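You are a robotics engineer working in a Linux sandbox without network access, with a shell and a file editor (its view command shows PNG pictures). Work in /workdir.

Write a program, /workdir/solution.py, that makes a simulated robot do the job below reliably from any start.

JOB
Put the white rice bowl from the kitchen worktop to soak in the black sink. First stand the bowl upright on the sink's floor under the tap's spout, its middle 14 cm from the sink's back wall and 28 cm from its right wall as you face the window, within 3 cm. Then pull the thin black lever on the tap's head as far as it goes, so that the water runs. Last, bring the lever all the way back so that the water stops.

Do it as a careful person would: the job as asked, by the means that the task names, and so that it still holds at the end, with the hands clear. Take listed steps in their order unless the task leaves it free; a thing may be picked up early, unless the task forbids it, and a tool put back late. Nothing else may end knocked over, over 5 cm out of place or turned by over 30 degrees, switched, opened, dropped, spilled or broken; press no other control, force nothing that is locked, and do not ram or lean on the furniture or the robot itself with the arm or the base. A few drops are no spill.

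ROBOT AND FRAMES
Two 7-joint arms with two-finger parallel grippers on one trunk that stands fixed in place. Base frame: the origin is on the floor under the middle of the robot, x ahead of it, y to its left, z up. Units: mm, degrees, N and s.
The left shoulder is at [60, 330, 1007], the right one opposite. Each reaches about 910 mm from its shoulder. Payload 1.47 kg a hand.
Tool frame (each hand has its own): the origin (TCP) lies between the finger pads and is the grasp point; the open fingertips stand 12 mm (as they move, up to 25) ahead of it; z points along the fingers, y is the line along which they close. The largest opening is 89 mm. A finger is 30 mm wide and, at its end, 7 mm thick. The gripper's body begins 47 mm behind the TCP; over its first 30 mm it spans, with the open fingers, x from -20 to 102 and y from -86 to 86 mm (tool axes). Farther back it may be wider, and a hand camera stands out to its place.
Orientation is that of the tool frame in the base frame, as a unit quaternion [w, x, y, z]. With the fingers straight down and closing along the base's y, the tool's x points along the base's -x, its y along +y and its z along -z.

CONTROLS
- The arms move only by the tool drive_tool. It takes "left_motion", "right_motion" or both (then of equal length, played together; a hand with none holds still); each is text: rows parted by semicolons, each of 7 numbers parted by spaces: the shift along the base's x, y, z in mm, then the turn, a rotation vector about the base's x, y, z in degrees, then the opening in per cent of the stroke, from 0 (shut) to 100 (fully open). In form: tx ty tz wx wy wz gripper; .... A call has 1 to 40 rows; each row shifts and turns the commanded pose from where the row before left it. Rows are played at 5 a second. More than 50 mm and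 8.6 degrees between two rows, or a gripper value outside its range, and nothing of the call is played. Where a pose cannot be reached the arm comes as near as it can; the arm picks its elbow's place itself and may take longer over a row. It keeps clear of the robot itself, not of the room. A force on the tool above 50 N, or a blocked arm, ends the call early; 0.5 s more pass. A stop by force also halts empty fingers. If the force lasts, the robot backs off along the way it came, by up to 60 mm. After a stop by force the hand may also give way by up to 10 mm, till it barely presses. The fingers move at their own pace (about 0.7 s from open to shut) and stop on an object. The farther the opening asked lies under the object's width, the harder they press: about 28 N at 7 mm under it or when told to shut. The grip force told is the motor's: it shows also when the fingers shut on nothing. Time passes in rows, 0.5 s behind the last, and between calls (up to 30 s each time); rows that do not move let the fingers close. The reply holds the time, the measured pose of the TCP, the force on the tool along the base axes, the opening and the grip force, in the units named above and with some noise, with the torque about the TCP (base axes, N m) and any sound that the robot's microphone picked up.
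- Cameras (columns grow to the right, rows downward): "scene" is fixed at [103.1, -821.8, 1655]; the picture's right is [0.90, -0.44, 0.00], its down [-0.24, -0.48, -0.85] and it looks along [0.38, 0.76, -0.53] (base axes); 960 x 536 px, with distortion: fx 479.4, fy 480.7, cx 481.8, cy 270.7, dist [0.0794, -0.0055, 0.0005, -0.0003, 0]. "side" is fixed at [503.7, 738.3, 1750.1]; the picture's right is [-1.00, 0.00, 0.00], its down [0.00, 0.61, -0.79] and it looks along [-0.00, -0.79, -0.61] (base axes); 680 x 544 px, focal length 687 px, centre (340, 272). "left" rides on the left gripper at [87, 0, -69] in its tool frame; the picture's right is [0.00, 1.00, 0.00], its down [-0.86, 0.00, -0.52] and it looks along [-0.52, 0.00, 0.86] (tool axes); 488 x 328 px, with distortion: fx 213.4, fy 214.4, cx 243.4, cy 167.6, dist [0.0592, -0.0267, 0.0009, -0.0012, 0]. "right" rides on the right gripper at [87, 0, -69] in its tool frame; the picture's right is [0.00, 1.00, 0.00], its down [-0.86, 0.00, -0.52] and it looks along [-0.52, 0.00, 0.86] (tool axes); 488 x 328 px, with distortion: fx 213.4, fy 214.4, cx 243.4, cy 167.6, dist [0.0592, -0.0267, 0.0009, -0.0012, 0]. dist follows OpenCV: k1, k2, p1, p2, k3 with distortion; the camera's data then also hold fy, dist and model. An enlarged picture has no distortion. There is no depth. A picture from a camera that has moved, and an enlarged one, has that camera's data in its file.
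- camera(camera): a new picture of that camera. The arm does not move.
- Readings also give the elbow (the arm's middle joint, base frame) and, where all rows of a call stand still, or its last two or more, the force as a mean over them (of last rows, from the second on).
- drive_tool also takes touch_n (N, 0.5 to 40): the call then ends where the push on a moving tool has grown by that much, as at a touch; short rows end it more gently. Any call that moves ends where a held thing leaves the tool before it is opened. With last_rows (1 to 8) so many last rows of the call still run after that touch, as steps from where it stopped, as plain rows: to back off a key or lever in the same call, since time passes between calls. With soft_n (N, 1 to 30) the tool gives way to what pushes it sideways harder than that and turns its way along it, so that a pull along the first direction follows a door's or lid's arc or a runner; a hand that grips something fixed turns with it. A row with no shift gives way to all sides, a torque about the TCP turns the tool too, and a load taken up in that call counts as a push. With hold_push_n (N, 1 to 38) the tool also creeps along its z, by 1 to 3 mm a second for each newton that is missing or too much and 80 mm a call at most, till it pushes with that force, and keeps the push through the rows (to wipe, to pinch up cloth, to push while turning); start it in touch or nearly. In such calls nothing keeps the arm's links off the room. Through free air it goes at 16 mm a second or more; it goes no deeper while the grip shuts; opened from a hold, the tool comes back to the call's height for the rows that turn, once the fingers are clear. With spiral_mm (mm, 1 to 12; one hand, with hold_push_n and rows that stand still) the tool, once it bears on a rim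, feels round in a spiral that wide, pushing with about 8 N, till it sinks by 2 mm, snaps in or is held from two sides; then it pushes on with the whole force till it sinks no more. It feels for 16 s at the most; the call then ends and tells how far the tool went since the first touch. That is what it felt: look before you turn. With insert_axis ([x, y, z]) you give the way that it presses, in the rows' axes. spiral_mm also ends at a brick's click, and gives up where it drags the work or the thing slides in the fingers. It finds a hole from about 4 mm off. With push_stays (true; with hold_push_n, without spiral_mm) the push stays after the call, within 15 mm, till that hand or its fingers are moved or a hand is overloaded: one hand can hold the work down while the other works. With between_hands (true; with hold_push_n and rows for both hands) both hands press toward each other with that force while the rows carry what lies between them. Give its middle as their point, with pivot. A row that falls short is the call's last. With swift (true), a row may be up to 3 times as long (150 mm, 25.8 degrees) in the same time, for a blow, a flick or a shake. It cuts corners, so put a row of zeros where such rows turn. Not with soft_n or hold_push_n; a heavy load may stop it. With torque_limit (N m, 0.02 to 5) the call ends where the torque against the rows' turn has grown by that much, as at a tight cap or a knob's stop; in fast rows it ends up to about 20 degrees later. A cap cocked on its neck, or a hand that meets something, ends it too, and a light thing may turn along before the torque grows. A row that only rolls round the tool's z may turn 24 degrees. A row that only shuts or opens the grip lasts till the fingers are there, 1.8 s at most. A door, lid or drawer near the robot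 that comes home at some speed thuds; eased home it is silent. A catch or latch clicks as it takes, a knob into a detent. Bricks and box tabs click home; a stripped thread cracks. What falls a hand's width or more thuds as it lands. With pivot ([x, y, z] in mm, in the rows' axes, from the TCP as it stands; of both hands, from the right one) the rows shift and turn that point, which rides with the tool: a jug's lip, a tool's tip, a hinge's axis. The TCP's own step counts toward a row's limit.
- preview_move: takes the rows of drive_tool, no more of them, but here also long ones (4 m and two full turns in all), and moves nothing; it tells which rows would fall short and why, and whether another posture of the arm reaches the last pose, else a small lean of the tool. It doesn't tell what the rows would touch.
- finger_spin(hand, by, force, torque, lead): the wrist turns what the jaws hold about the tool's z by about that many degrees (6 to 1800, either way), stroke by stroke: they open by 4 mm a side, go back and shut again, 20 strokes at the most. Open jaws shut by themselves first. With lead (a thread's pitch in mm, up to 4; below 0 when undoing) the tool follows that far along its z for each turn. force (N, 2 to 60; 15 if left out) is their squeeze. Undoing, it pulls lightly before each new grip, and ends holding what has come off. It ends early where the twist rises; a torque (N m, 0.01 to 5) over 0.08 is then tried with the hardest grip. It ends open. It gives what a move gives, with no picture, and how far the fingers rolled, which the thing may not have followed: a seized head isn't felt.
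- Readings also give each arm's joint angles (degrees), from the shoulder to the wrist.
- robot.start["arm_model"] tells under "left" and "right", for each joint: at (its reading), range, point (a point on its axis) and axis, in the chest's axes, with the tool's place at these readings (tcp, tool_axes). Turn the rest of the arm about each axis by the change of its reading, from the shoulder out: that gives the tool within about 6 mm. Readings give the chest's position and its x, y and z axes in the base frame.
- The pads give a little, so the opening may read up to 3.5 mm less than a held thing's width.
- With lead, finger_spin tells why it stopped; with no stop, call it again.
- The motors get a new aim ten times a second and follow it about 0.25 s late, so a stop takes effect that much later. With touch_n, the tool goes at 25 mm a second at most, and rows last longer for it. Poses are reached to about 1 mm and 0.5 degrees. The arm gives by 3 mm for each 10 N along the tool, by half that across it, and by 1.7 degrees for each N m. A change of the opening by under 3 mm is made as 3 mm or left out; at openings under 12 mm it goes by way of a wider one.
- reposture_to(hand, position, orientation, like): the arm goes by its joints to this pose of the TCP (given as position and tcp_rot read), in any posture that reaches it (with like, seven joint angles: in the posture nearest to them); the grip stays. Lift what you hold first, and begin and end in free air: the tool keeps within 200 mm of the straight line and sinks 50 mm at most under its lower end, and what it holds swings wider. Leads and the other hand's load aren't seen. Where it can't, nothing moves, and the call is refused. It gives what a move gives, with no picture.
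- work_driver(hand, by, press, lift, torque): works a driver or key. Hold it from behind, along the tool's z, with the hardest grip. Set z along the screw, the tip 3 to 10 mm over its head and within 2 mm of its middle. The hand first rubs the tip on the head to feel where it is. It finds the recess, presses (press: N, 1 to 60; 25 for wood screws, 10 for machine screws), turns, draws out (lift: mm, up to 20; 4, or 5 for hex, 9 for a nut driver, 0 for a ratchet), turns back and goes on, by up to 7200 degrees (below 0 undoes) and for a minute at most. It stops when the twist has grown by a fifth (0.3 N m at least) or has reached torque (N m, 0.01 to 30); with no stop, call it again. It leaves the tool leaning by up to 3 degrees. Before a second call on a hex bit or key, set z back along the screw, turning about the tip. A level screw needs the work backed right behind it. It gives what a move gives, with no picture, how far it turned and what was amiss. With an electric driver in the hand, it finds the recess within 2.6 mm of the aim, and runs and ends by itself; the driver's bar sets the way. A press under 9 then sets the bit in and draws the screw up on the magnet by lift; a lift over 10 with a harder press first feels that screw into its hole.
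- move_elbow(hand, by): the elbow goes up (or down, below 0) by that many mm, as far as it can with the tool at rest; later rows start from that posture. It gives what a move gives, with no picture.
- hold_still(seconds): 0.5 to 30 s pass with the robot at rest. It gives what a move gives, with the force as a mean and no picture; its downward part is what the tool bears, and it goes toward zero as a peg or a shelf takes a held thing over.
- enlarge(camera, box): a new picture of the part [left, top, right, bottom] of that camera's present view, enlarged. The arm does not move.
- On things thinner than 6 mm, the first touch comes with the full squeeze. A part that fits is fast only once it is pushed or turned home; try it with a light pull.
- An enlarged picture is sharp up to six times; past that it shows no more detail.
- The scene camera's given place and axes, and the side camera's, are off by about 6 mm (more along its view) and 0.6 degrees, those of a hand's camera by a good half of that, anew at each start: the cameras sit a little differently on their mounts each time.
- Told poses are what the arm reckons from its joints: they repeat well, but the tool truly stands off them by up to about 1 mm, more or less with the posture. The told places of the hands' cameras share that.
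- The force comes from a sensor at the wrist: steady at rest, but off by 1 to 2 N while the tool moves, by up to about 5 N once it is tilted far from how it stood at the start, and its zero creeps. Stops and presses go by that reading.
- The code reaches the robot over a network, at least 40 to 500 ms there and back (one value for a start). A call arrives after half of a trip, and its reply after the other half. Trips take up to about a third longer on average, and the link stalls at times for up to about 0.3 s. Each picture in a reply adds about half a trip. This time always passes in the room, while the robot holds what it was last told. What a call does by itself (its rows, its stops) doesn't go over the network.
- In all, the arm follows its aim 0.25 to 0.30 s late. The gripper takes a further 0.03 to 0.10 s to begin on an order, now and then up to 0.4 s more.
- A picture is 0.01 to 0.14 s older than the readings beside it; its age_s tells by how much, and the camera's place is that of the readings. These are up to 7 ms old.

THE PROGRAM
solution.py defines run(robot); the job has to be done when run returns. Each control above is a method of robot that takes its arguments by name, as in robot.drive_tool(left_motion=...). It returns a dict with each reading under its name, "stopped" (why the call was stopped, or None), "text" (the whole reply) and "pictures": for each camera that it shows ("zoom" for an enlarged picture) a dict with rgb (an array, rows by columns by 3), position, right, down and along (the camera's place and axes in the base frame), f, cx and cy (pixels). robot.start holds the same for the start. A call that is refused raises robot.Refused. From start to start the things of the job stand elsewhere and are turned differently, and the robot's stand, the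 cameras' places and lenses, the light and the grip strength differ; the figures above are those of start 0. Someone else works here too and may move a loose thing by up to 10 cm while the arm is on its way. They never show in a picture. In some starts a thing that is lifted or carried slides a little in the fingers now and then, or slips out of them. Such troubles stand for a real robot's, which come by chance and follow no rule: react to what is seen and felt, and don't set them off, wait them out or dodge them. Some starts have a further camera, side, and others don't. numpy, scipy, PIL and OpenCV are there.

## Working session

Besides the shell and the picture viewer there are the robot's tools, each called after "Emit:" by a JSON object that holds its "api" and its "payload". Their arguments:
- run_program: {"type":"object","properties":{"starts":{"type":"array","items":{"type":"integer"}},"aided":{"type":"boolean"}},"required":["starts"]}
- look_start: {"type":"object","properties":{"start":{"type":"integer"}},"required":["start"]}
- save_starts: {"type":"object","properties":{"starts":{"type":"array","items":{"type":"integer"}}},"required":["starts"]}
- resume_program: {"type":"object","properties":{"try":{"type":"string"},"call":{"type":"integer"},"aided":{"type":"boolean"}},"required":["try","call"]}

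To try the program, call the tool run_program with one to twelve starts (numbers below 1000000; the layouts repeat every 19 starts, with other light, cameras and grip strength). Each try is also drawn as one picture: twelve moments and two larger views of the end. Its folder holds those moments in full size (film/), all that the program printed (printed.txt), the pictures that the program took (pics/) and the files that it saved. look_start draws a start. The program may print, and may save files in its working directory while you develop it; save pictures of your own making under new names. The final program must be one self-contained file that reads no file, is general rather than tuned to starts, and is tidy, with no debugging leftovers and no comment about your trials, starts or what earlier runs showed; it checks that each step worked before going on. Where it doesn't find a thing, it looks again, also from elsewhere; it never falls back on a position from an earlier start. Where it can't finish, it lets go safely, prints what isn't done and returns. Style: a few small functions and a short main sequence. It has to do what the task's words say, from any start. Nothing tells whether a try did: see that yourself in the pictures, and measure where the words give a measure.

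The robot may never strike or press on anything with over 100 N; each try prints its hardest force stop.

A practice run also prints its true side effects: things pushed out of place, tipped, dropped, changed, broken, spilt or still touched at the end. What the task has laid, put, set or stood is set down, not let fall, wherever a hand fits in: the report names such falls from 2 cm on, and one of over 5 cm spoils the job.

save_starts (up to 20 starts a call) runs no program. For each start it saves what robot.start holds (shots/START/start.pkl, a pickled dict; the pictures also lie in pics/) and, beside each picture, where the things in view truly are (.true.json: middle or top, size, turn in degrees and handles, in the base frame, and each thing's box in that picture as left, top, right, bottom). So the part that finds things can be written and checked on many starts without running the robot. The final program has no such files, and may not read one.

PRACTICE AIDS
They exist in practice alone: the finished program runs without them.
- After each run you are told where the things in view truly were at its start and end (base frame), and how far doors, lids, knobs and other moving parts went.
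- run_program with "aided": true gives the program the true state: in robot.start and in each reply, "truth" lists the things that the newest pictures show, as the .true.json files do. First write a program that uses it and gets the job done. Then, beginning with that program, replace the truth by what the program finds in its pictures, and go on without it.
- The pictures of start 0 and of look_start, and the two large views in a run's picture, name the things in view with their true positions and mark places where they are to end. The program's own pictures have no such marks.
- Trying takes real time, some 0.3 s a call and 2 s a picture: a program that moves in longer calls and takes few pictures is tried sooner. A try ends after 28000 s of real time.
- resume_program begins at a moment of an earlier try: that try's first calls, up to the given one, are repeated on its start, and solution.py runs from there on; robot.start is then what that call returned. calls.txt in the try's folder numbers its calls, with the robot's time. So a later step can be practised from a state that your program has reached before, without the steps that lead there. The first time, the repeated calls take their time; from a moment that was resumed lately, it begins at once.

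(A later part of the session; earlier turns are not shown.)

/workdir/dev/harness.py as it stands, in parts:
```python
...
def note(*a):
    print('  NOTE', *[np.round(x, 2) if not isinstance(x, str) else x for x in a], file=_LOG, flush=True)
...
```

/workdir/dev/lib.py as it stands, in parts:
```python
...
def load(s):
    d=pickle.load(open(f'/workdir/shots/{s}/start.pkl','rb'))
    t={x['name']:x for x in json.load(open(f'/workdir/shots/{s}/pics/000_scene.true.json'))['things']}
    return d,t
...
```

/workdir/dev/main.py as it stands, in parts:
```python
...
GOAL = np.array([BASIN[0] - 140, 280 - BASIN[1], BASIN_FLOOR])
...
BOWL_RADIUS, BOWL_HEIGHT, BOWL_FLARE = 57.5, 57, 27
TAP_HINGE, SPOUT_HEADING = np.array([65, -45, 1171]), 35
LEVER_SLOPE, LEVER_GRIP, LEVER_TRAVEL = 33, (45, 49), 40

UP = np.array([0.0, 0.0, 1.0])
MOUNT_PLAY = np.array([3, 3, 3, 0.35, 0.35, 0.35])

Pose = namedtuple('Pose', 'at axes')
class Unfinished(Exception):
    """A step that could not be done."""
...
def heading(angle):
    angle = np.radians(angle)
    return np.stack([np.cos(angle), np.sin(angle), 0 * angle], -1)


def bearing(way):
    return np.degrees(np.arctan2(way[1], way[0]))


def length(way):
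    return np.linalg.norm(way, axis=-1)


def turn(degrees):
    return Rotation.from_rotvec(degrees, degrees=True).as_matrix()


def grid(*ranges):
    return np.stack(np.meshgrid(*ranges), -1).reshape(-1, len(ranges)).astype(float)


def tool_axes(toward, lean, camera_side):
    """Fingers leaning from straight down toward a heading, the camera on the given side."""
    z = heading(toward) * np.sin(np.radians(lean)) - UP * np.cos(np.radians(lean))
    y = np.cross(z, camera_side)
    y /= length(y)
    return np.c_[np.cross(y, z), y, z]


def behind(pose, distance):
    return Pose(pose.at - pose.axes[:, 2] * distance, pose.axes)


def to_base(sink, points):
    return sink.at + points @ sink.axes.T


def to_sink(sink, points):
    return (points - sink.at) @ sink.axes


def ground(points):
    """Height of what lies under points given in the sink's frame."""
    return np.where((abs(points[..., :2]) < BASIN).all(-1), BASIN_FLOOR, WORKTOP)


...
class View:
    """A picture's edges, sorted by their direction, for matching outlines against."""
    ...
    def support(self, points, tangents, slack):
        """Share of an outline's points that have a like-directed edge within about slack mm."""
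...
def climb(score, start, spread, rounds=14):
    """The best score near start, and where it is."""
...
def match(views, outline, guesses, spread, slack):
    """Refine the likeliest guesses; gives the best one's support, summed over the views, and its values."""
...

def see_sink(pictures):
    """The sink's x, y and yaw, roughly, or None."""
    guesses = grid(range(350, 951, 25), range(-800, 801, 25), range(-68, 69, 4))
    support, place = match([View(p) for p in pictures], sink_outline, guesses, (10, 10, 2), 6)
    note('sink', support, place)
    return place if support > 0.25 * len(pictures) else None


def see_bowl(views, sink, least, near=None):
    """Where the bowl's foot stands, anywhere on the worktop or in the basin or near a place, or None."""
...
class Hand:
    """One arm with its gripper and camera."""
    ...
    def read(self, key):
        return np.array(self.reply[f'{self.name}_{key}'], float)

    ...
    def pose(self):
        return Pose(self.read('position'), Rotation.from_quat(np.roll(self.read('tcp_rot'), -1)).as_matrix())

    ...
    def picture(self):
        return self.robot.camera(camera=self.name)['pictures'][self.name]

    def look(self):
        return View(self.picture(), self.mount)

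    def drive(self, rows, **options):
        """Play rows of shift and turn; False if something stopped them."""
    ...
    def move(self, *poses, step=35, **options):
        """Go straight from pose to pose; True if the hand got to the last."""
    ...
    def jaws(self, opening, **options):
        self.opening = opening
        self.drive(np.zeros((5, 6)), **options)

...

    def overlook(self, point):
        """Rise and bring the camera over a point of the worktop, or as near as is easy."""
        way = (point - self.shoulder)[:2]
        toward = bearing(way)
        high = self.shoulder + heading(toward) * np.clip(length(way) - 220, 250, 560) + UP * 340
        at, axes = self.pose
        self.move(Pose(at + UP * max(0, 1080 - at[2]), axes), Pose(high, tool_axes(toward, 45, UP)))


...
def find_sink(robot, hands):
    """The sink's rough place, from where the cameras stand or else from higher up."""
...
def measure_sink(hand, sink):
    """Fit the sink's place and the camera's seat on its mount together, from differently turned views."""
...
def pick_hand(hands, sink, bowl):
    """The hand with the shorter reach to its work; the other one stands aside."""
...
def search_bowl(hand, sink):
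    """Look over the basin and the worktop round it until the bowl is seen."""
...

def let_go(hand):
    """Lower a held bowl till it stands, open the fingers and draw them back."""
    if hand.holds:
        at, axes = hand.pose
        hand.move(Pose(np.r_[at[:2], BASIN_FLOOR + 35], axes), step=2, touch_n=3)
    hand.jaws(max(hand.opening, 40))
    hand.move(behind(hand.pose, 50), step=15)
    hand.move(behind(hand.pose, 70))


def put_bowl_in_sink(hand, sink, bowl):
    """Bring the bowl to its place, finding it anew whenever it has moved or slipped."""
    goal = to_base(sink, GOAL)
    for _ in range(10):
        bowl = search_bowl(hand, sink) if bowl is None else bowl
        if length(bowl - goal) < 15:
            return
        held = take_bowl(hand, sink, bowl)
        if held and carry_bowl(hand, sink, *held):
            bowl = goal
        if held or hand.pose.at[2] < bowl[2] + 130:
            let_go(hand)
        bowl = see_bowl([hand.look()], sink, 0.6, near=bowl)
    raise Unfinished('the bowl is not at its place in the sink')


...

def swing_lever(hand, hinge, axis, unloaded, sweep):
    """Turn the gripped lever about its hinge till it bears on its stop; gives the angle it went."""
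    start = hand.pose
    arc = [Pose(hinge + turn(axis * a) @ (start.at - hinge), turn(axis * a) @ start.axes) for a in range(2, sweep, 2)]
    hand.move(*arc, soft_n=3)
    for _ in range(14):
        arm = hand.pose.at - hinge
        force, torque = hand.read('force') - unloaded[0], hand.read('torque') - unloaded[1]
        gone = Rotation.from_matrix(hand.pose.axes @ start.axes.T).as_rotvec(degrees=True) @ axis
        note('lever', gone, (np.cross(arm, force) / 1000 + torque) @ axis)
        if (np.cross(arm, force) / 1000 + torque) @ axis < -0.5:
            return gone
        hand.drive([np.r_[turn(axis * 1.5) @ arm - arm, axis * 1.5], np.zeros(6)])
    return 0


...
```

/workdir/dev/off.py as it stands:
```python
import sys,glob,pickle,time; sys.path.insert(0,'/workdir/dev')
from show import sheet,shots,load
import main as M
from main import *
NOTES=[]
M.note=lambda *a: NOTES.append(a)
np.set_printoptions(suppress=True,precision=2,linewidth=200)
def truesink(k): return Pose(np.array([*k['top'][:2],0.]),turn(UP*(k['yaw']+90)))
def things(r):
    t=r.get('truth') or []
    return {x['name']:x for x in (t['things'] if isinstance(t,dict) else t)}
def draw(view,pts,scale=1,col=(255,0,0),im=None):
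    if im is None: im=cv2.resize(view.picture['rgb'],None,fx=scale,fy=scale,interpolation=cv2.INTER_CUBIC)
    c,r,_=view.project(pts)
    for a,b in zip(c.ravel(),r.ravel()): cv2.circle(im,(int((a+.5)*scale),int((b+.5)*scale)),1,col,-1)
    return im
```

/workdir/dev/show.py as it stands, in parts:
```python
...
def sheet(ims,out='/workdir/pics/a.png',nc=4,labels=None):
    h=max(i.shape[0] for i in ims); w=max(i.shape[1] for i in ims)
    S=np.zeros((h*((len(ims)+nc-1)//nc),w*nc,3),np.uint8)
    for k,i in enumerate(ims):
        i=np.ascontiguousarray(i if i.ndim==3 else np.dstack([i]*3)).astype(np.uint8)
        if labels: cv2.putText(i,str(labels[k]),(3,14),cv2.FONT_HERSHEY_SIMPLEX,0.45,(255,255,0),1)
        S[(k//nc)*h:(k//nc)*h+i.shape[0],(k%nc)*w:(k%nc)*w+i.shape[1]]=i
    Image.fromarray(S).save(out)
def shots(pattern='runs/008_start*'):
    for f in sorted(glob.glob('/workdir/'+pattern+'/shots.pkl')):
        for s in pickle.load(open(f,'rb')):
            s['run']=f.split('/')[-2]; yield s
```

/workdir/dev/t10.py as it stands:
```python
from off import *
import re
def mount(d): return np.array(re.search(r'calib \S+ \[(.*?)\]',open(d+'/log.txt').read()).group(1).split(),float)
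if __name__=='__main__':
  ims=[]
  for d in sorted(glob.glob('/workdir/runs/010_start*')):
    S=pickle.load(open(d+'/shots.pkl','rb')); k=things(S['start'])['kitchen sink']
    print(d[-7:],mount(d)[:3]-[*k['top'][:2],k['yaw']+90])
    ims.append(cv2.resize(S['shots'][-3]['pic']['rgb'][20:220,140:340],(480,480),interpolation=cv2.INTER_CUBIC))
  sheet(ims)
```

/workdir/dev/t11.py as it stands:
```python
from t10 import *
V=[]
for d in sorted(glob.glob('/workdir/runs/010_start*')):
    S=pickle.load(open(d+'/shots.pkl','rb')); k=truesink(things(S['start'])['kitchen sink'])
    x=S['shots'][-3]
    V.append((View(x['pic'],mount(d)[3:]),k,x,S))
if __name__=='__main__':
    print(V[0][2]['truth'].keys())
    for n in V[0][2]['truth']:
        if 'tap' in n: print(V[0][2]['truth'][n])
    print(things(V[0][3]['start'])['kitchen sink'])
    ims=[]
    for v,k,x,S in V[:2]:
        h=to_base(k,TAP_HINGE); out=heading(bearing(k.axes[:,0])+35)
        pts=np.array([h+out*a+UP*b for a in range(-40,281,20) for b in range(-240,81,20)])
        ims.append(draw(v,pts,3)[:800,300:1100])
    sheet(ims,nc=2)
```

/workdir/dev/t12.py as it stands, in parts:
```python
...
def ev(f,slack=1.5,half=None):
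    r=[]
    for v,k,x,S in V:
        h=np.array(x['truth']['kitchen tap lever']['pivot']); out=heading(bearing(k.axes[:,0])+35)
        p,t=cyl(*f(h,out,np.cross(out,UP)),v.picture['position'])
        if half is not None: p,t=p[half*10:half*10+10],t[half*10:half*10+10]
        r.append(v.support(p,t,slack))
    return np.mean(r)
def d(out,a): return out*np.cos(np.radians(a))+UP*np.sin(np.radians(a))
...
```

View /workdir/pics/a.png

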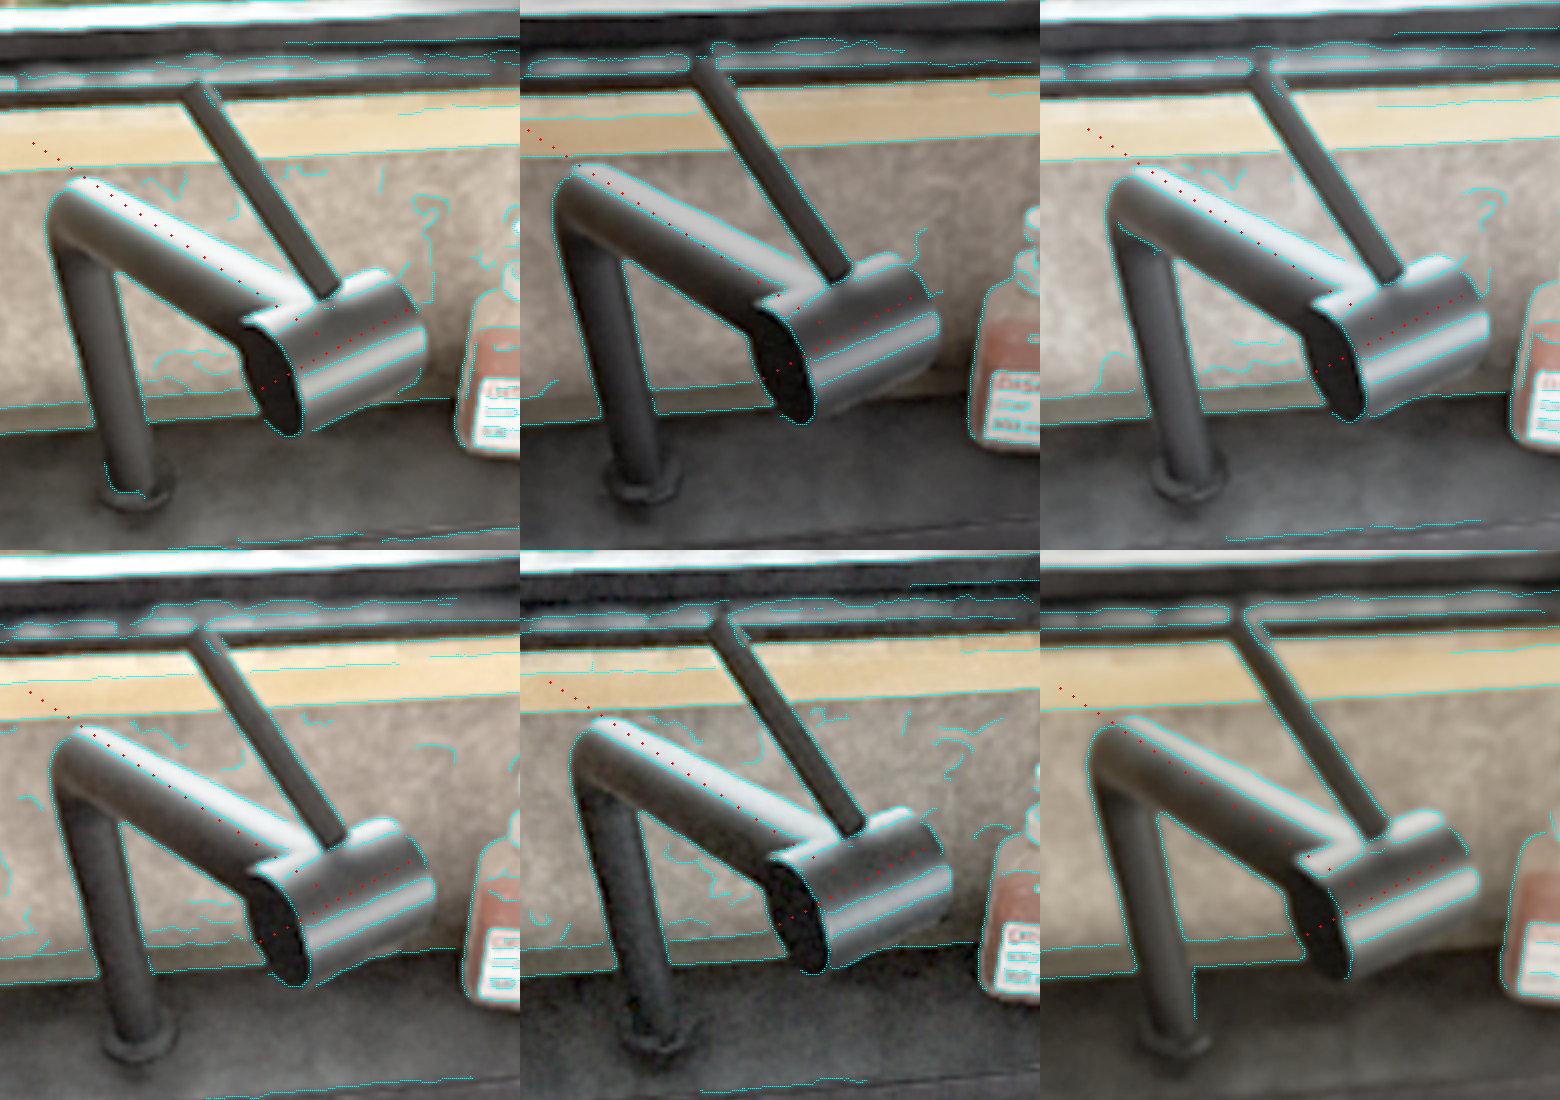

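```bash
cd /workdir/dev && cat > t14.py <<'EOF'
exec(open('t12.py').read().split("res=sorted")[0])
R=lambda l:[tuple(round(float(x),2) for x in t) for t in sorted(l)[::-1][:8]]
print('riser',R([(ev(lambda h,o,a:(h+o*L,-UP,(60,160),r)),L,r) for L in range(130,175,1) for r in (12,13,14,15,16)]))
for half in (0,1):
  print('spout',half,R([(ev(lambda h,o,a:(h+UP*z,d(o,s),(45,140),13),half=half),z,s) for z in range(-10,11,1) for s in range(-14,2,1)]))
def face(w,r,sign,arc):
    res=[]
    for v,k,x,S in V:
        h=np.array(x['truth']['kitchen tap lever']['pivot']); out=heading(bearing(k.axes[:,0])+35); a=np.cross(out,UP)
        ring=np.array([d(out,t) for t in arc])
        res.append(v.support(h+a*w+ring*r,sign*np.cross(ring,a),1.5))
    return np.mean(res)
print('face',R([(face(w,r,s,range(0,360,15)),w,r,s) for w in range(-34,-20) for r in range(16,24) for s in (1,-1)]))
EOF
python3 t14.py
```

```text
riser [(0.47, 163.0, 13.0), (0.46, 162.0, 13.0), (0.45, 161.0, 12.0), (0.45, 162.0, 12.0), (0.45, 161.0, 13.0), (0.45, 163.0, 12.0), (0.44, 164.0, 13.0), (0.43, 164.0, 12.0)]
spout 0 [(0.5, -4.0, -4.0), (0.49, -5.0, -3.0), (0.49, -2.0, -5.0), (0.49, -3.0, -4.0), (0.48, -1.0, -6.0), (0.48, 1.0, -7.0), (0.47, -6.0, -2.0), (0.47, -1.0, -5.0)]
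spout 1 [(0.62, -9.0, -6.0), (0.62, -10.0, -6.0), (0.6, -10.0, -5.0), (0.59, -8.0, -7.0), (0.58, -7.0, -7.0), (0.58, -8.0, -6.0), (0.57, -9.0, -7.0), (0.55, -7.0, -8.0)]
face [(0.45, -24.0, 17.0, 1.0), (0.45, -24.0, 16.0, 1.0), (0.44, -23.0, 16.0, 1.0), (0.44, -23.0, 17.0, 1.0), (0.42, -24.0, 18.0, 1.0), (0.41, -25.0, 17.0, 1.0), (0.41, -23.0, 18.0, 1.0), (0.4, -25.0, 18.0, 1.0)]
```

```bash
cd /workdir/dev && cat > t15.py <<'EOF'
from t11 import *
def tube(start,way,span,r,eye,sides=(1,-1),n=10):
    line=start[:,None]+way[:,None]*np.linspace(*span,n)[:,None]
    side=np.cross(way[:,None],line-eye); side*=r/length(side)[...,None]
    return [(line+s*side, 0*line-s*way[:,None]) for s in sides]
def outline(t,eye,D):
    L,rr,z,sl,w,rf,h0,s0,rod=D
    hinge=t[:,:3]; out=heading(t[:,3]); axis=np.cross(out,UP)
    def ray(a): a=np.radians(a+0*t[:,4])[:,None]; return out*np.cos(a)+UP*np.sin(a)
    P=tube(hinge+ray(t[:,4]+s0+90)*h0,ray(t[:,4]+s0),(15,75),rod,eye,n=15)+tube(hinge+out*L,0*out-UP,(60,160),rr,eye)+tube(hinge+UP*z,ray(sl),(50,140),rr,eye,sides=(1,))
    ring=np.stack([ray(a) for a in range(0,360,20)],1)
    P.append(((hinge+axis*w)[:,None]+ring*rf,np.cross(ring,axis[:,None])))
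    return np.concatenate([p[0] for p in P],1),np.concatenate([p[1] for p in P],1)
if __name__=='__main__':
  D=np.array([162,13,0,-6.5,-24,17.5,18,32,4.5])
  T0=[np.r_[x['truth']['kitchen tap lever']['pivot'],bearing(k.axes[:,0])+35,0] for v,k,x,S in V]
  T=[t.copy() for t in T0]
  for it in range(5):
    for i,(v,k,x,S) in enumerate(V):
        f=lambda d:v.support(*outline(T0[i]+np.c_[d,0*d[:,:2]],v.picture['position'],D),1.2)-0.002*(d**2).sum(1)/4
        sc,d=climb(f,np.zeros(3),(2,2,2)); T[i]=T0[i]+np.r_[d,0,0]
    tot=lambda D:np.mean([v.support(*outline(T[i][None],v.picture['position'],D),1.2)[0] for i,(v,*_) in enumerate(V)])
    for rep in range(2):
      for j in range(len(D)):
        c=[(tot(D+np.eye(9)[j]*e),e) for e in np.arange(-2,2.01,.25)]; D=D+np.eye(9)[j]*max(c)[1]
    print(it,round(tot(D),3),D,np.mean([T[i]-T0[i] for i in range(len(V))],0))
  for i in range(len(V)): print(T[i]-T0[i])
  sheet([draw(v,outline(T[i][None],v.picture['position'],D)[0],4)[170:720,640:1160] for i,(v,*_) in enumerate(V[:6])],nc=3)
EOF
python3 t15.py
```

```text
0 0.711 [162.   13.    0.   -6.5 -24.   17.5  18.   32.    4.5] [ 1.08  0.56 -0.29  0.    0.  ]
1 0.711 [162.   13.    0.   -6.5 -24.   17.5  18.   32.    4.5] [ 1.08  0.56 -0.29  0.    0.  ]
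2 0.711 [162.   13.    0.   -6.5 -24.   17.5  18.   32.    4.5] [ 1.08  0.56 -0.29  0.    0.  ]
3 0.711 [162.   13.    0.   -6.5 -24.   17.5  18.   32.    4.5] [ 1.08  0.56 -0.29  0.    0.  ]
4 0.711 [162.   13.    0.   -6.5 -24.   17.5  18.   32.    4.5] [ 1.08  0.56 -0.29  0.    0.  ]
[-0.93  3.26 -0.49  0.    0.  ]
[ 1.72 -0.14 -1.06  0.    0.  ]
[ 0.25  1.38 -0.46  0.    0.  ]
[ 2.28  0.96 -1.41  0.    0.  ]
[-0.45  1.12 -0.01  0.    0.  ]
[ 3.82 -1.28  0.48  0.    0.  ]
[-0.86  1.31 -0.84  0.    0.  ]
[ 1.11  1.28 -0.36  0.    0.  ]
[ 2.21 -0.87  0.96  0.    0.  ]
[-0.02 -0.88 -0.94  0.    0.  ]
[ 2.75  0.3  -1.22  0.    0.  ]
[1.06 0.3  1.8  0.   0.  ]
```

View /workdir/pics/a.png

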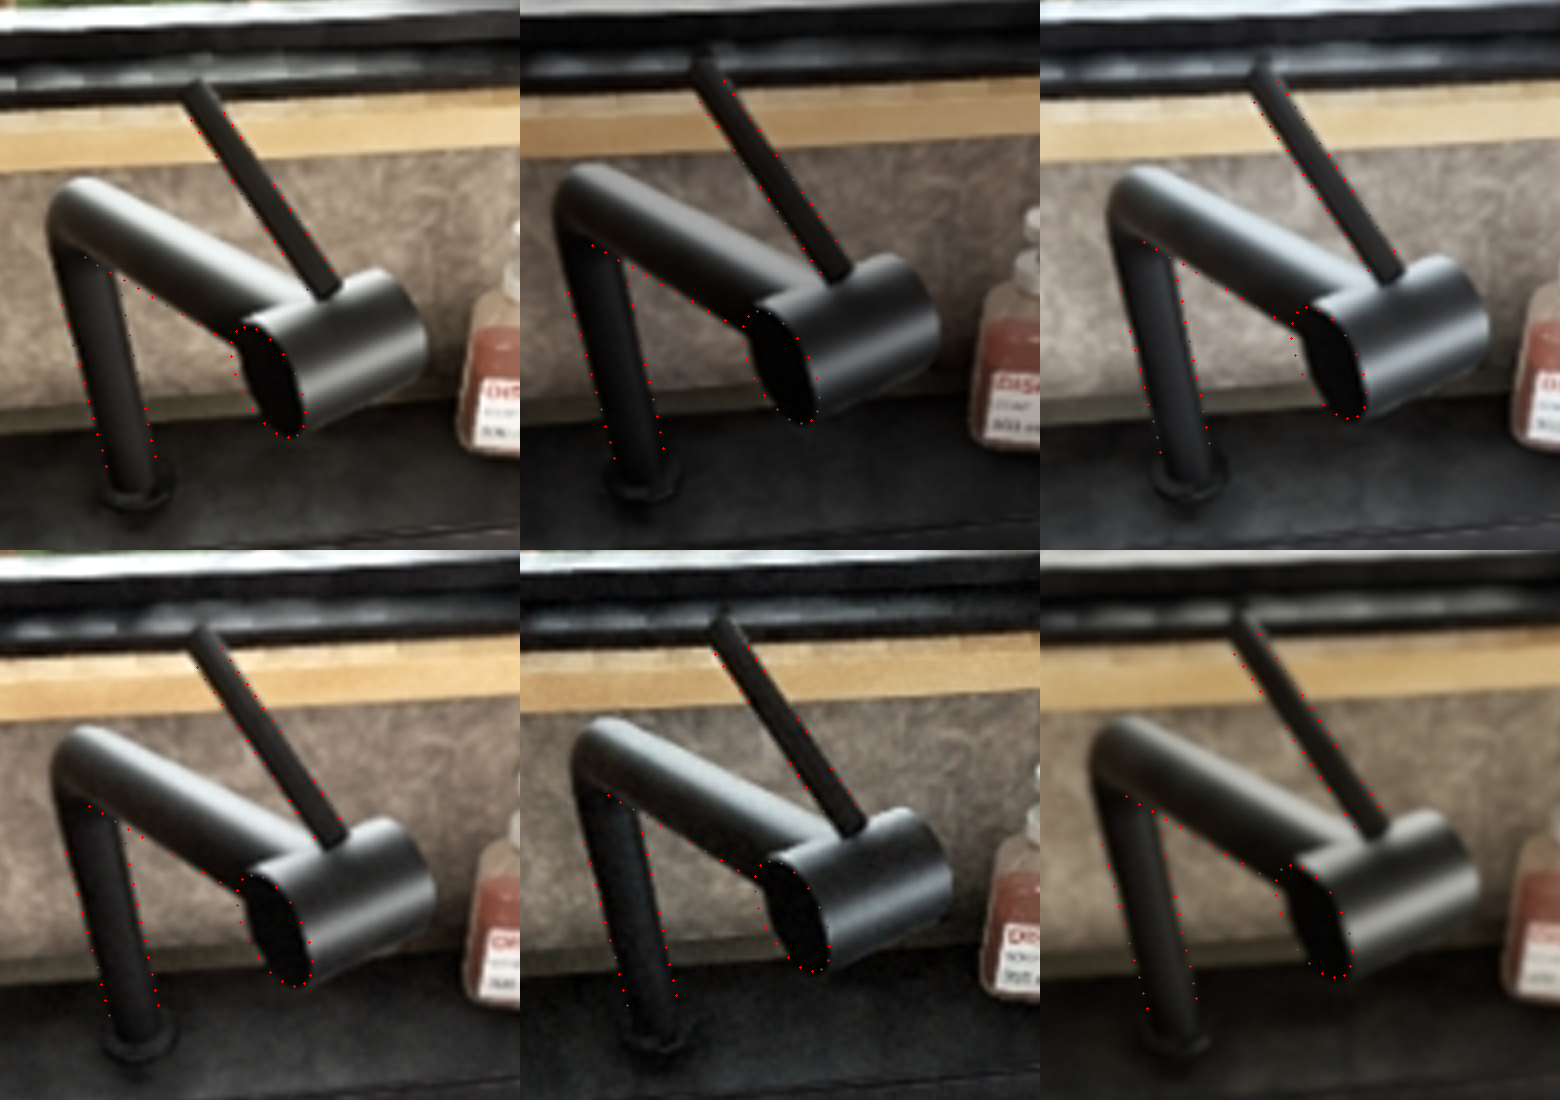

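```bash
cd /workdir/dev && cat > t16.py <<'EOF'
from t11 import *
TUBES=[((-9.5,15.3),32,(15,75),4.5,(1,-1)),((162,0),-90,(60,150),13,(1,-1)),((0,0),-6.5,(50,130),13,(1,))]
def tap_outline(taps,eye):
    hinge=taps[:,None,:3]*[1,1,0]+UP*1171
    axes=np.stack([heading(taps[:,2]),0*taps[:,:3]+UP],1)
    pts,tan=[],[]
    for k,(start,slope,span,r,sides) in enumerate(TUBES):
        a=taps[:,3]*(k==0)
        rot=np.stack([heading(a)[:,:2],heading(a+90)[:,:2]],1)@axes
        way=heading(slope)[:2]@rot
        line=hinge+(start+heading(slope)[:2]*np.linspace(*span,12)[:,None])@rot
        side=np.cross(way[:,None],line-eye); side*=r/length(side)[...,None]
        for s in sides: pts.append(line+s*side); tan.append(0*line-s*way[:,None])
    return np.concatenate(pts,1),np.concatenate(tan,1)
if __name__=='__main__':
 for v,k,x,S in V:
  t0=np.r_[x['truth']['kitchen tap lever']['pivot'][:2],bearing(k.axes[:,0])+35,0]
  out=[]
  for vv in (v,View(S['shots'][-2]['pic'],v.mount)):
    f=lambda t:tap_outline(t,vv.picture['position'])
    t=time.time()
    sc,b=match([vv],f,t0+grid(range(-30,31,4),range(-30,31,4),(0,),range(0,41,4))+[1,2,0,0],(2,2,0,2),1.5); 
    e=b-t0; u=heading(t0[2])[:2]; out.append((round(float(sc),2),np.r_[e[:2]@u,e[:2]@[u[1],-u[0]],e[2:]].round(1)))
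    sc,b=match([vv],f,t0+grid(range(-30,31,4),range(-30,31,4),(-4,0,4),range(0,41,4))+[1,2,0,0],(2,2,1,2),1.5); 
    e=b-t0; out.append((round(float(sc),2),np.r_[e[:2]@u,e[:2]@[u[1],-u[0]],e[2:]].round(1)))
  print(*[f'{a} {b}' for a,b in out],round(time.time()-t,1),S['shots'][-2]['truth']['kitchen tap lever']['now'],sep=' | ')
EOF
python3 t16.py
```

```text
0.84 [ 2.4 -2.7  0.  -0.3] | 0.85 [ 2.3 -2.9 -0.1 -0.2] | 0.83 [ 1.6 -4.2  0.  -0.3] | 0.84 [ 2.9 -4.4 -0.4  0.4] | 1.1 | -0.0
0.8 [-0.3  0.1  0.  -0.5] | 0.82 [ 1.3 -0.8 -0.7  1.5] | 0.76 [ 0.6 -0.1  0.  -1.3] | 0.79 [ 1.1 -1.6 -0.7  0.8] | 1.0 | -0.0
0.82 [-0.7 -1.8  0.  -0.2] | 0.82 [ 3.4 -0.4 -0.1 -0. ] | 0.83 [ 0.8 -0.8  0.  -0.7] | 0.84 [ 0.5 -1.4 -0.3  0. ] | 1.0 | -0.0
0.8 [ 1.8 -0.4  0.  -0.4] | 0.82 [ 1.1 -1.2 -0.4  0.1] | 0.81 [-0.2 -1.   0.  -2.1] | 0.83 [ 0.1 -2.3 -0.5 -0.2] | 0.8 | -0.0
0.84 [-1.  -1.7  0.   0.4] | 0.85 [ 1.  -1.4 -0.2  0.8] | 0.83 [-1.8 -1.9  0.   0.1] | 0.84 [ 2.6 -0.9 -0.3  0.8] | 0.7 | 0.0
0.78 [5.3 4.4 0.  0.5] | 0.79 [ 5.7  3.8 -0.2  1.5] | 0.79 [3.9 3.9 0.  0.8] | 0.79 [ 3.8  3.7 -0.1  1. ] | 1.1 | -0.0
0.81 [ 2.1 -0.9  0.  -0.6] | 0.81 [ 2.1 -1.  -0.1 -0.6] | 0.83 [ 0.4 -3.   0.  -0.6] | 0.83 [ 0.3 -3.2 -0.1 -0.4] | 0.8 | 0.0
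0.82 [ 0.4  0.5  0.  -0.9] | 0.83 [ 0.5  0.  -0.2  0.2] | 0.82 [-0.9  0.1  0.  -0.7] | 0.82 [-1.  -0.2 -0.1 -0.4] | 1.0 | -0.0
0.85 [2.5 2.6 0.  0.8] | 0.84 [ 2.   2.3 -0.1  0.7] | 0.86 [ 2.5  3.1  0.  -0. ] | 0.87 [ 2.5  2.7 -0.2  0.7] | 1.1 | -0.0
0.85 [-0.8  0.3  0.  -0.7] | 0.86 [ 0.3 -0.7 -0.6  0.9] | 0.85 [-0.9 -0.3  0.  -0.7] | 0.86 [-0.6 -1.2 -0.4  0.7] | 0.8 | -0.0
0.82 [ 4.6  1.7  0.  -0.7] | 0.84 [ 5.   0.8 -0.5  0.7] | 0.85 [ 4.   1.7  0.  -0.6] | 0.86 [ 2.9  0.5 -0.4  0.1] | 1.0 | 0.0
0.79 [5.1 2.3 0.  1.1] | 0.8 [5.4 3.1 0.3 0.5] | 0.8 [4.9 2.4 0.  1.8] | 0.81 [5.  3.1 0.3 0.5] | 0.8 | 0.1
```

```bash
cd /workdir/dev && cp main.py main_v1.py && python3 - <<'EOF'
s=open('main.py').read()
s=s.replace('''TAP_HINGE, SPOUT_HEADING = np.array([65, -45, 1171]), 35
LEVER_SLOPE, LEVER_GRIP, LEVER_TRAVEL = 33, (45, 49), 40
''','''TAP_HINGE, SPOUT_HEADING = np.array([65, -45, 1171]), 35
LEVER_SLOPE, LEVER_OFFSET, LEVER_GRIP, LEVER_TRAVEL = 32, 18, 64, 40
TAP_EDGES = [  # turns with the lever, slope, offset from the hinge, span, signed radius
    (True, LEVER_SLOPE, LEVER_OFFSET, (15, 75), 4.5), (True, LEVER_SLOPE, LEVER_OFFSET, (15, 75), -4.5),
    (False, -90, 162, (60, 150), 13), (False, -90, 162, (60, 150), -13), (False, -6.5, 0, (50, 130), 13)]
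''')
s=s.replace('''def see_sink(pictures):''','''def tap_outline(taps, eye):
    """The edges of lever, riser and spout as seen from eye, for rows of x, y, heading, lever angle."""
    hinge, level = taps[:, None, :3] * [1, 1, 0] + UP * TAP_HINGE[2], heading(taps[:, 2:3])
    points, tangents = [], []
    for turns, slope, offset, span, radius in TAP_EDGES:
        slope = np.radians(slope + turns * taps[:, 3, None, None])
        way, across = level * np.cos(slope) + UP * np.sin(slope), UP * np.cos(slope) - level * np.sin(slope)
        line = hinge + across * offset + way * np.linspace(*span, 12)[:, None]
        aside = np.cross(way, line - eye)
        points.append(line + radius * aside / length(aside)[..., None])
        tangents.append(np.broadcast_to(-np.sign(radius) * way, line.shape))
    return np.concatenate(points, 1), np.concatenate(tangents, 1)


def see_sink(pictures):''')
s=s.replace('''        if held or hand.pose.at[2] < bowl[2] + 130:
            let_go(hand)
''','''        let_go(hand)
''')
i=s.index('def swing_lever')
s=s[:i]+'''def find_tap(hand, sink):
    """The tap's frame (on the hinge, x along the spout) and how far its lever stands open."""
    hinge, spout = to_base(sink, TAP_HINGE), bearing(sink.axes[:, 0]) + SPOUT_HEADING
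    guesses = grid(range(-40, 41, 5), range(-40, 41, 5), (-5, 0, 5), range(0, 41, 5)) + [*hinge[:2], spout, 0]
    hand.opening = 100
    hand.rise(1080)
    for toward in spout - np.array([42, 30, 54]):
        hand.move(Pose(hinge - heading(toward) * 170 + UP * 55, tool_axes(toward, 75, UP)))
        view = hand.look()
        support, tap = match([view], lambda taps: tap_outline(taps, view.picture['position']), guesses, (2, 2, 1, 2), 1.5)
        note('tap', support, tap - [*hinge[:2], spout, 0])
        if support > 0.6:
            return Pose(np.r_[tap[:2], hinge[2]], turn(UP * tap[2])), tap[3]
    raise Unfinished('the tap was not found')


def swung(pose, tap, angle):
    """A pose turned about the hinge the way the lever opens."""
    spin = turn(-angle * tap.axes[:, 1])
    return Pose(tap.at + spin @ (pose.at - tap.at), spin @ pose.axes)


def grip_lever(hand, tap, angle):
    """Take the lever near its end. Gives the force and torque read without load, or None."""
    spout, rod = bearing(tap.axes[:, 0]), swung(tap, tap, LEVER_SLOPE)
    middle = to_base(rod, np.array([LEVER_GRIP, 0, LEVER_OFFSET]))
    toward = np.clip(bearing(middle - hand.shoulder), spout - 32, spout + 32)
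    grip = swung(Pose(middle, tool_axes(toward, 70, rod.axes[:, 0])), tap, angle)
    hand.opening = 36
    if not (hand.move(behind(grip, 150), behind(grip, 45)) and hand.move(grip, step=5, touch_n=5)):
        return None
    unloaded = hand.read('force'), hand.read('torque')
    hand.jaws(0, soft_n=2)
    return unloaded if 6 < hand.read('width') < 13 else None


def swing_lever(hand, tap, unloaded, by):
    """Turn the held lever by about that angle and on till it bears on its stop; True if it does so there."""
    start, way = hand.pose, np.sign(by)
    axis = -way * tap.axes[:, 1]
    hand.move(*(swung(start, tap, way * a) for a in np.arange(2, max(abs(by) - 6, 3), 2)), soft_n=3)
    for _ in range(14):
        force, torque = hand.read('force') - unloaded[0], hand.read('torque') - unloaded[1]
        moment = (np.cross(hand.pose.at - tap.at, force) / 1000 + torque) @ axis
        gone = Rotation.from_matrix(hand.pose.axes @ start.axes.T).as_rotvec(degrees=True) @ axis
        note('lever', gone, moment)
        if moment < -0.5 or not hand.holds:
            break
        step = swung(hand.pose, tap, way * 1.5)
        hand.drive([np.r_[step.at - hand.pose.at, axis * 1.5], np.zeros(6)])
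    hand.jaws(0, soft_n=3)
    note('swung', by, gone, moment)
    return moment < -0.5 and gone > abs(by) - 4


def run_water(hand, sink):
    """Pull the lever to its stop and bring it back, till it is also seen to stand shut."""
    pulled = shut = False
    for _ in range(5):
        tap, angle = find_tap(hand, sink)
        if pulled and shut and angle < 4:
            return
        unloaded = grip_lever(hand, tap, angle)
        if unloaded and not pulled:
            pulled, angle = swing_lever(hand, tap, unloaded, max(LEVER_TRAVEL - angle, 1)), LEVER_TRAVEL
        shut = unloaded and swing_lever(hand, tap, unloaded, -max(angle, 1))
        hand.jaws(36)
        hand.move(behind(hand.pose, 45), step=15)
        hand.move(behind(hand.pose, 105))
    raise Unfinished('the lever was not brought all the way back' if pulled else 'the water did not run fully')


def run(robot):
    hands = [Hand(robot, 'left'), Hand(robot, 'right')]
    try:
        sink = find_sink(robot, hands)
        bowl = see_bowl([View(p) for p in robot.start['pictures'].values()], sink, 0.7)
        hand = pick_hand(hands, sink, bowl)
        sink = measure_sink(hand, sink)
        for _ in range(2):
            put_bowl_in_sink(hand, sink, bowl)
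            run_water(hand, sink)
            bowl = search_bowl(hand, sink)
            note('final', to_sink(sink, bowl) - GOAL)
            if length(to_sink(sink, bowl) - GOAL) < 25:
                return
        raise Unfinished('the bowl did not stay at its place')
    except (Unfinished, robot.Refused) as reason:
        print('Not done:', reason)
        for hand in hands:
            if hand.holds:
                let_go(hand)
'''
s=s.replace('''    def overlook(self, point):''','''    def rise(self, height):
        at, axes = self.pose
        if at[2] < height:
            self.move(Pose(np.r_[at[:2], height], axes))

    def overlook(self, point):''')
s=s.replace('''        at, axes = self.pose
        self.move(Pose(at + UP * max(0, 1080 - at[2]), axes), Pose(high, tool_axes(toward, 45, UP)))''','''        self.rise(1080)
        self.move(Pose(high, tool_axes(toward, 45, UP)))''')
open('main.py','w').write(s)
EOF
cat > t17.py <<'EOF'
from t10 import *
def fit(views,sink,zs,slack):
    spots = grid(range(-300, 260, 8), range(-900, 901, 8))
    spots = to_base(sink, np.c_[spots, ground(spots)])
    return match(views, bowl_outline, spots, (3, 3, zs), slack)
for d in sorted(glob.glob('/workdir/runs/010_start*')):
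    S=pickle.load(open(d+'/shots.pkl','rb')); m=mount(d); k=Pose(np.r_[m[:2],0],turn(UP*m[2]))
    o=[]
    for x in (S['shots'][0],S['shots'][-1]):
        v=View(x['pic'],m[3:]); b=x['truth'].get('rice bowl')
        if not b: o.append('-'); continue
        for zs,sl in ((3,2),(0,2),(0,3)):
            sc,f=fit([v],k,zs,sl); o.append(f"{sc:.2f} {(f-b['centre']+UP*28).round().astype(int)}")
    print(d[-7:],*o,sep=' | ')
EOF
python3 t17.py
```

```text
start20 | 0.31 [ 157  689 -153] | 0.30 [ 159  687 -156] | 0.36 [ 158  690 -156] | 0.84 [-3  3  3] | 0.82 [-1  3 -1] | 0.89 [-1  3 -1]
start21 | 0.94 [-2 11  5] | 0.91 [-2  4 -1] | 0.95 [-2  4 -1] | 0.80 [-3  1  5] | 0.77 [-1 -1 -1] | 0.82 [-1 -1 -1]
start22 | 0.64 [1 9 4] | 0.62 [ 1  4 -1] | 0.66 [ 1  4 -1] | 0.73 [-7  4 11] | 0.68 [-3  2 -1] | 0.76 [-2  2 -1]
start24 | 0.64 [2 8 3] | 0.61 [ 2  4 -1] | 0.65 [ 2  4 -1] | 0.81 [-4  3  9] | 0.75 [ 0  1 -1] | 0.81 [ 0  1 -1]
start25 | 0.46 [-1  7  0] | 0.45 [-1  5 -1] | 0.48 [-1  5 -1] | 0.84 [-5  2  6] | 0.81 [-2  0 -1] | 0.88 [-2  0 -1]
start26 | 0.30 [ 122  687 -144] | 0.29 [ 124  693 -156] | 0.34 [ 125  692 -156] | 0.89 [-8 -2 18] | 0.67 [-2 -1 -1] | 0.79 [ 0 -1 -1]
start27 | 0.30 [  76  681 -148] | 0.29 [  70  697 -156] | 0.35 [  19 1065   -1] | 0.90 [-6  1  8] | 0.84 [-3  3 -1] | 0.91 [-3  2 -1]
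start29 | 0.79 [-9  6  7] | 0.74 [-3  1 -1] | 0.79 [-3  1 -1] | 0.82 [-2 -2 -1] | 0.82 [-2 -2 -1] | 0.87 [-2 -2 -1]
start32 | 0.58 [1 5 1] | 0.57 [ 1  3 -1] | 0.59 [ 1  3 -1] | 0.77 [1 0 2] | 0.75 [ 2  0 -1] | 0.82 [ 2  0 -1]
start34 | 0.97 [-3  5  3] | 0.92 [-3  1 -1] | 0.96 [-3  1 -1] | 0.76 [-5 -1  4] | 0.75 [-3 -1 -1] | 0.82 [-3 -2 -1]
start35 | 0.32 [ 140  612 -148] | 0.31 [ 141  616 -156] | 0.37 [ 142  615 -156] | 0.76 [-2  0  6] | 0.74 [ 0  0 -1] | 0.82 [ 1  0 -1]
start37 | 0.40 [112 565 -56] | 0.29 [ 140  622 -156] | 0.35 [ 137  625 -156] | 0.84 [-4  1 11] | 0.80 [ 0  2 -1] | 0.87 [ 1  2 -1]
```

```bash
cd /workdir/dev && cat lib.py | head -30; cat > t18.py <<'EOF'
from t10 import *
starts=[(f's{s}',load(s)) for s in range(19)]
print(type(starts[0][1]), starts[0][1].keys() if isinstance(starts[0][1],dict) else len(starts[0][1]))
EOF
python3 t18.py; ls /workdir/shots/0 /workdir/shots/0/pics
```

```text
import pickle, json, numpy as np, cv2
from scipy.spatial.transform import Rotation as Rot
from PIL import Image
def load(s):
    d=pickle.load(open(f'/workdir/shots/{s}/start.pkl','rb'))
    t={x['name']:x for x in json.load(open(f'/workdir/shots/{s}/pics/000_scene.true.json'))['things']}
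    return d,t
def loadpic(path):
    p=json.load(open(path+'.json'))
    for k in ('position','right','down','along','dist'):
        if k in p: p[k]=np.array(p[k],float)
    p['rgb']=np.array(Image.open(path+'.png').convert('RGB'))
    return p
def project(p,X):
    X=np.asarray(X,float)-p['position']
    z=X@p['along']; x=X@p['right']/z; y=X@p['down']/z
    if 'dist' in p:
        k1,k2,p1,p2,k3=p['dist']; r=x*x+y*y; g=1+r*(k1+r*(k2+r*k3))
        x,y=x*g+2*p1*x*y+p2*(r+2*x*x), y*g+p1*(r+2*y*y)+2*p2*x*y
    return np.stack([p['f']*x+p['cx'],p.get('fy',p['f'])*y+p['cy']],-1)
def ray(p,u,v):
    K=np.array([[p['f'],0,p['cx']],[0,p.get('fy',p['f']),p['cy']],[0,0,1.]])
    x,y=cv2.undistortPoints(np.array([[[u,v]]],float),K,p.get('dist',np.zeros(5))).ravel()
    d=x*p['right']+y*p['down']+p['along']; return d/np.linalg.norm(d)
def onplane(p,u,v,z):
    d=ray(p,u,v); return p['position']+d*(z-p['position'][2])/d[2]
def tri(obs):
    A=np.zeros((3,3));b=np.zeros(3)
    for p,u,v in obs:
        d=ray(p,u,v);M=np.eye(3)-np.outer(d,d);A+=M;b+=M@p['position']
<class 'tuple'> 2
/workdir/shots/0:
pics
start.pkl

/workdir/shots/0/pics:
000_left.json
000_left.png
000_left.true.json
000_right.json
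000_right.png
000_right.true.json
000_scene.json
000_scene.png
000_scene.true.json
000_side.json
000_side.png
000_side.true.json
```

```bash
cd /workdir/dev && cat > t18.py <<'EOF'
from t10 import *
starts=[(f's{s}',*load(s)) for s in range(19)]
for d in sorted(glob.glob('/workdir/runs/010_start*')):
    S=pickle.load(open(d+'/shots.pkl','rb')); starts.append((d[-7:],S['start'],things(S['start'])))
for n,st,t in starts:
    p=see_sink([st['pictures'][c] for c in ('scene','left','right')]); sink=Pose(p*[1,1,0],turn(UP*p[2]))
    views=[View(x) for x in st['pictures'].values()]
    spots = grid(range(-300, 260, 8), range(-900, 901, 8)); spots = to_base(sink, np.c_[spots, ground(spots)])
    b=np.array(t['rice bowl']['centre'])-UP*28.5
    o=[]
    for zs,sl in ((3,2),(0,3)):
        sc,f=match(views,bowl_outline,spots,(3,3,zs),sl); sc2,f2=match(views,bowl_outline,spots[length(spots-b)>120],(3,3,zs),sl)
        o.append(f'{sc:.2f} {(f-b).round().astype(int)} other {sc2:.2f}')
    print(n,len(views),*o,sep=' | ')
EOF
python3 t18.py
```

```text
s0 | 4 | 1.64 [ 1 -5  2] other 0.84 | 1.72 [ 2 -5 -1] other 0.85
s1 | 4 | 1.20 [  8 -11 -13] other 0.74 | 1.35 [0 1 0] other 0.84
s2 | 4 | 2.71 [-1  0 -6] other 0.64 | 2.55 [-2  0  0] other 0.67
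s3 | 4 | 2.08 [  7   2 -10] other 0.71 | 1.89 [2 2 0] other 0.82
s4 | 4 | 1.84 [-10   1   9] other 0.80 | 2.17 [ 2 -5  0] other 0.75
s5 | 4 | 1.81 [ 0 -1 -9] other 0.92 | 2.03 [3 4 0] other 0.82
s6 | 4 | 1.91 [-3  2 -5] other 0.70 | 2.13 [-5  4  0] other 0.84
s7 | 4 | 1.66 [5 1 0] other 0.60 | 1.93 [5 1 0] other 0.77
s8 | 4 | 1.71 [ 3  4 -6] other 0.88 | 1.96 [2 3 0] other 0.96
s9 | 4 | 1.19 [ 0 10  3] other 0.61 | 1.32 [0 9 0] other 0.75
s10 | 4 | 1.77 [-13  -3  -6] other 0.64 | 1.89 [-16   1   0] other 0.76
s11 | 4 | 2.00 [-12   0  14] other 1.00 | 2.15 [-2 -4 -1] other 1.14
s12 | 4 | 2.15 [-1 -2 -2] other 0.83 | 2.52 [-1 -1  0] other 0.87
s13 | 4 | 1.93 [-2 -4  2] other 1.03 | 2.20 [-1 -4  0] other 0.96
s14 | 4 | 1.64 [ 1 -4 -2] other 0.73 | 1.81 [ 0 -4  0] other 0.72
s15 | 4 | 1.82 [ 0 -4 -2] other 0.60 | 2.01 [ 0 -4  0] other 0.74
s16 | 4 | 2.17 [-3 -2  2] other 0.84 | 2.36 [-2 -2  0] other 1.02
s17 | 4 | 2.46 [-3 -3  5] other 0.91 | 2.19 [-3 -6  0] other 1.08
s18 | 4 | 1.59 [-1 -8 -2] other 0.94 | 1.81 [-1 -7  0] other 1.05
start20 | 4 | 1.37 [-2  6  3] other 0.89 | 1.47 [-1  3 -1] other 0.79
start21 | 4 | 2.65 [-6  0  1] other 0.81 | 2.93 [-6  0  0] other 0.90
start22 | 4 | 1.46 [-2 -4  0] other 0.60 | 1.70 [-7  4  0] other 0.75
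start24 | 4 | 1.89 [-1  6  4] other 0.82 | 2.02 [2 3 0] other 0.86
start25 | 4 | 1.54 [-6  7 -1] other 0.72 | 1.90 [0 7 0] other 0.89
start26 | 4 | 1.58 [-10   6  11] other 0.76 | 1.33 [ 4  1 -1] other 0.89
start27 | 4 | 1.56 [-4 -4  3] other 1.06 | 1.82 [-3 -3  0] other 1.02
start29 | 4 | 2.17 [ 1 -1 -5] other 0.55 | 2.30 [-1 -5  0] other 0.64
start32 | 4 | 2.10 [2 5 3] other 1.09 | 2.14 [2 4 0] other 1.27
start34 | 4 | 2.56 [-5  1 -1] other 0.75 | 2.87 [-5  1  0] other 0.66
start35 | 4 | 2.19 [ 2  2 -5] other 0.79 | 2.35 [2 5 0] other 0.89
start37 | 4 | 1.69 [-2 -3  7] other 0.81 | 1.72 [-2 -8 -1] other 0.99
```

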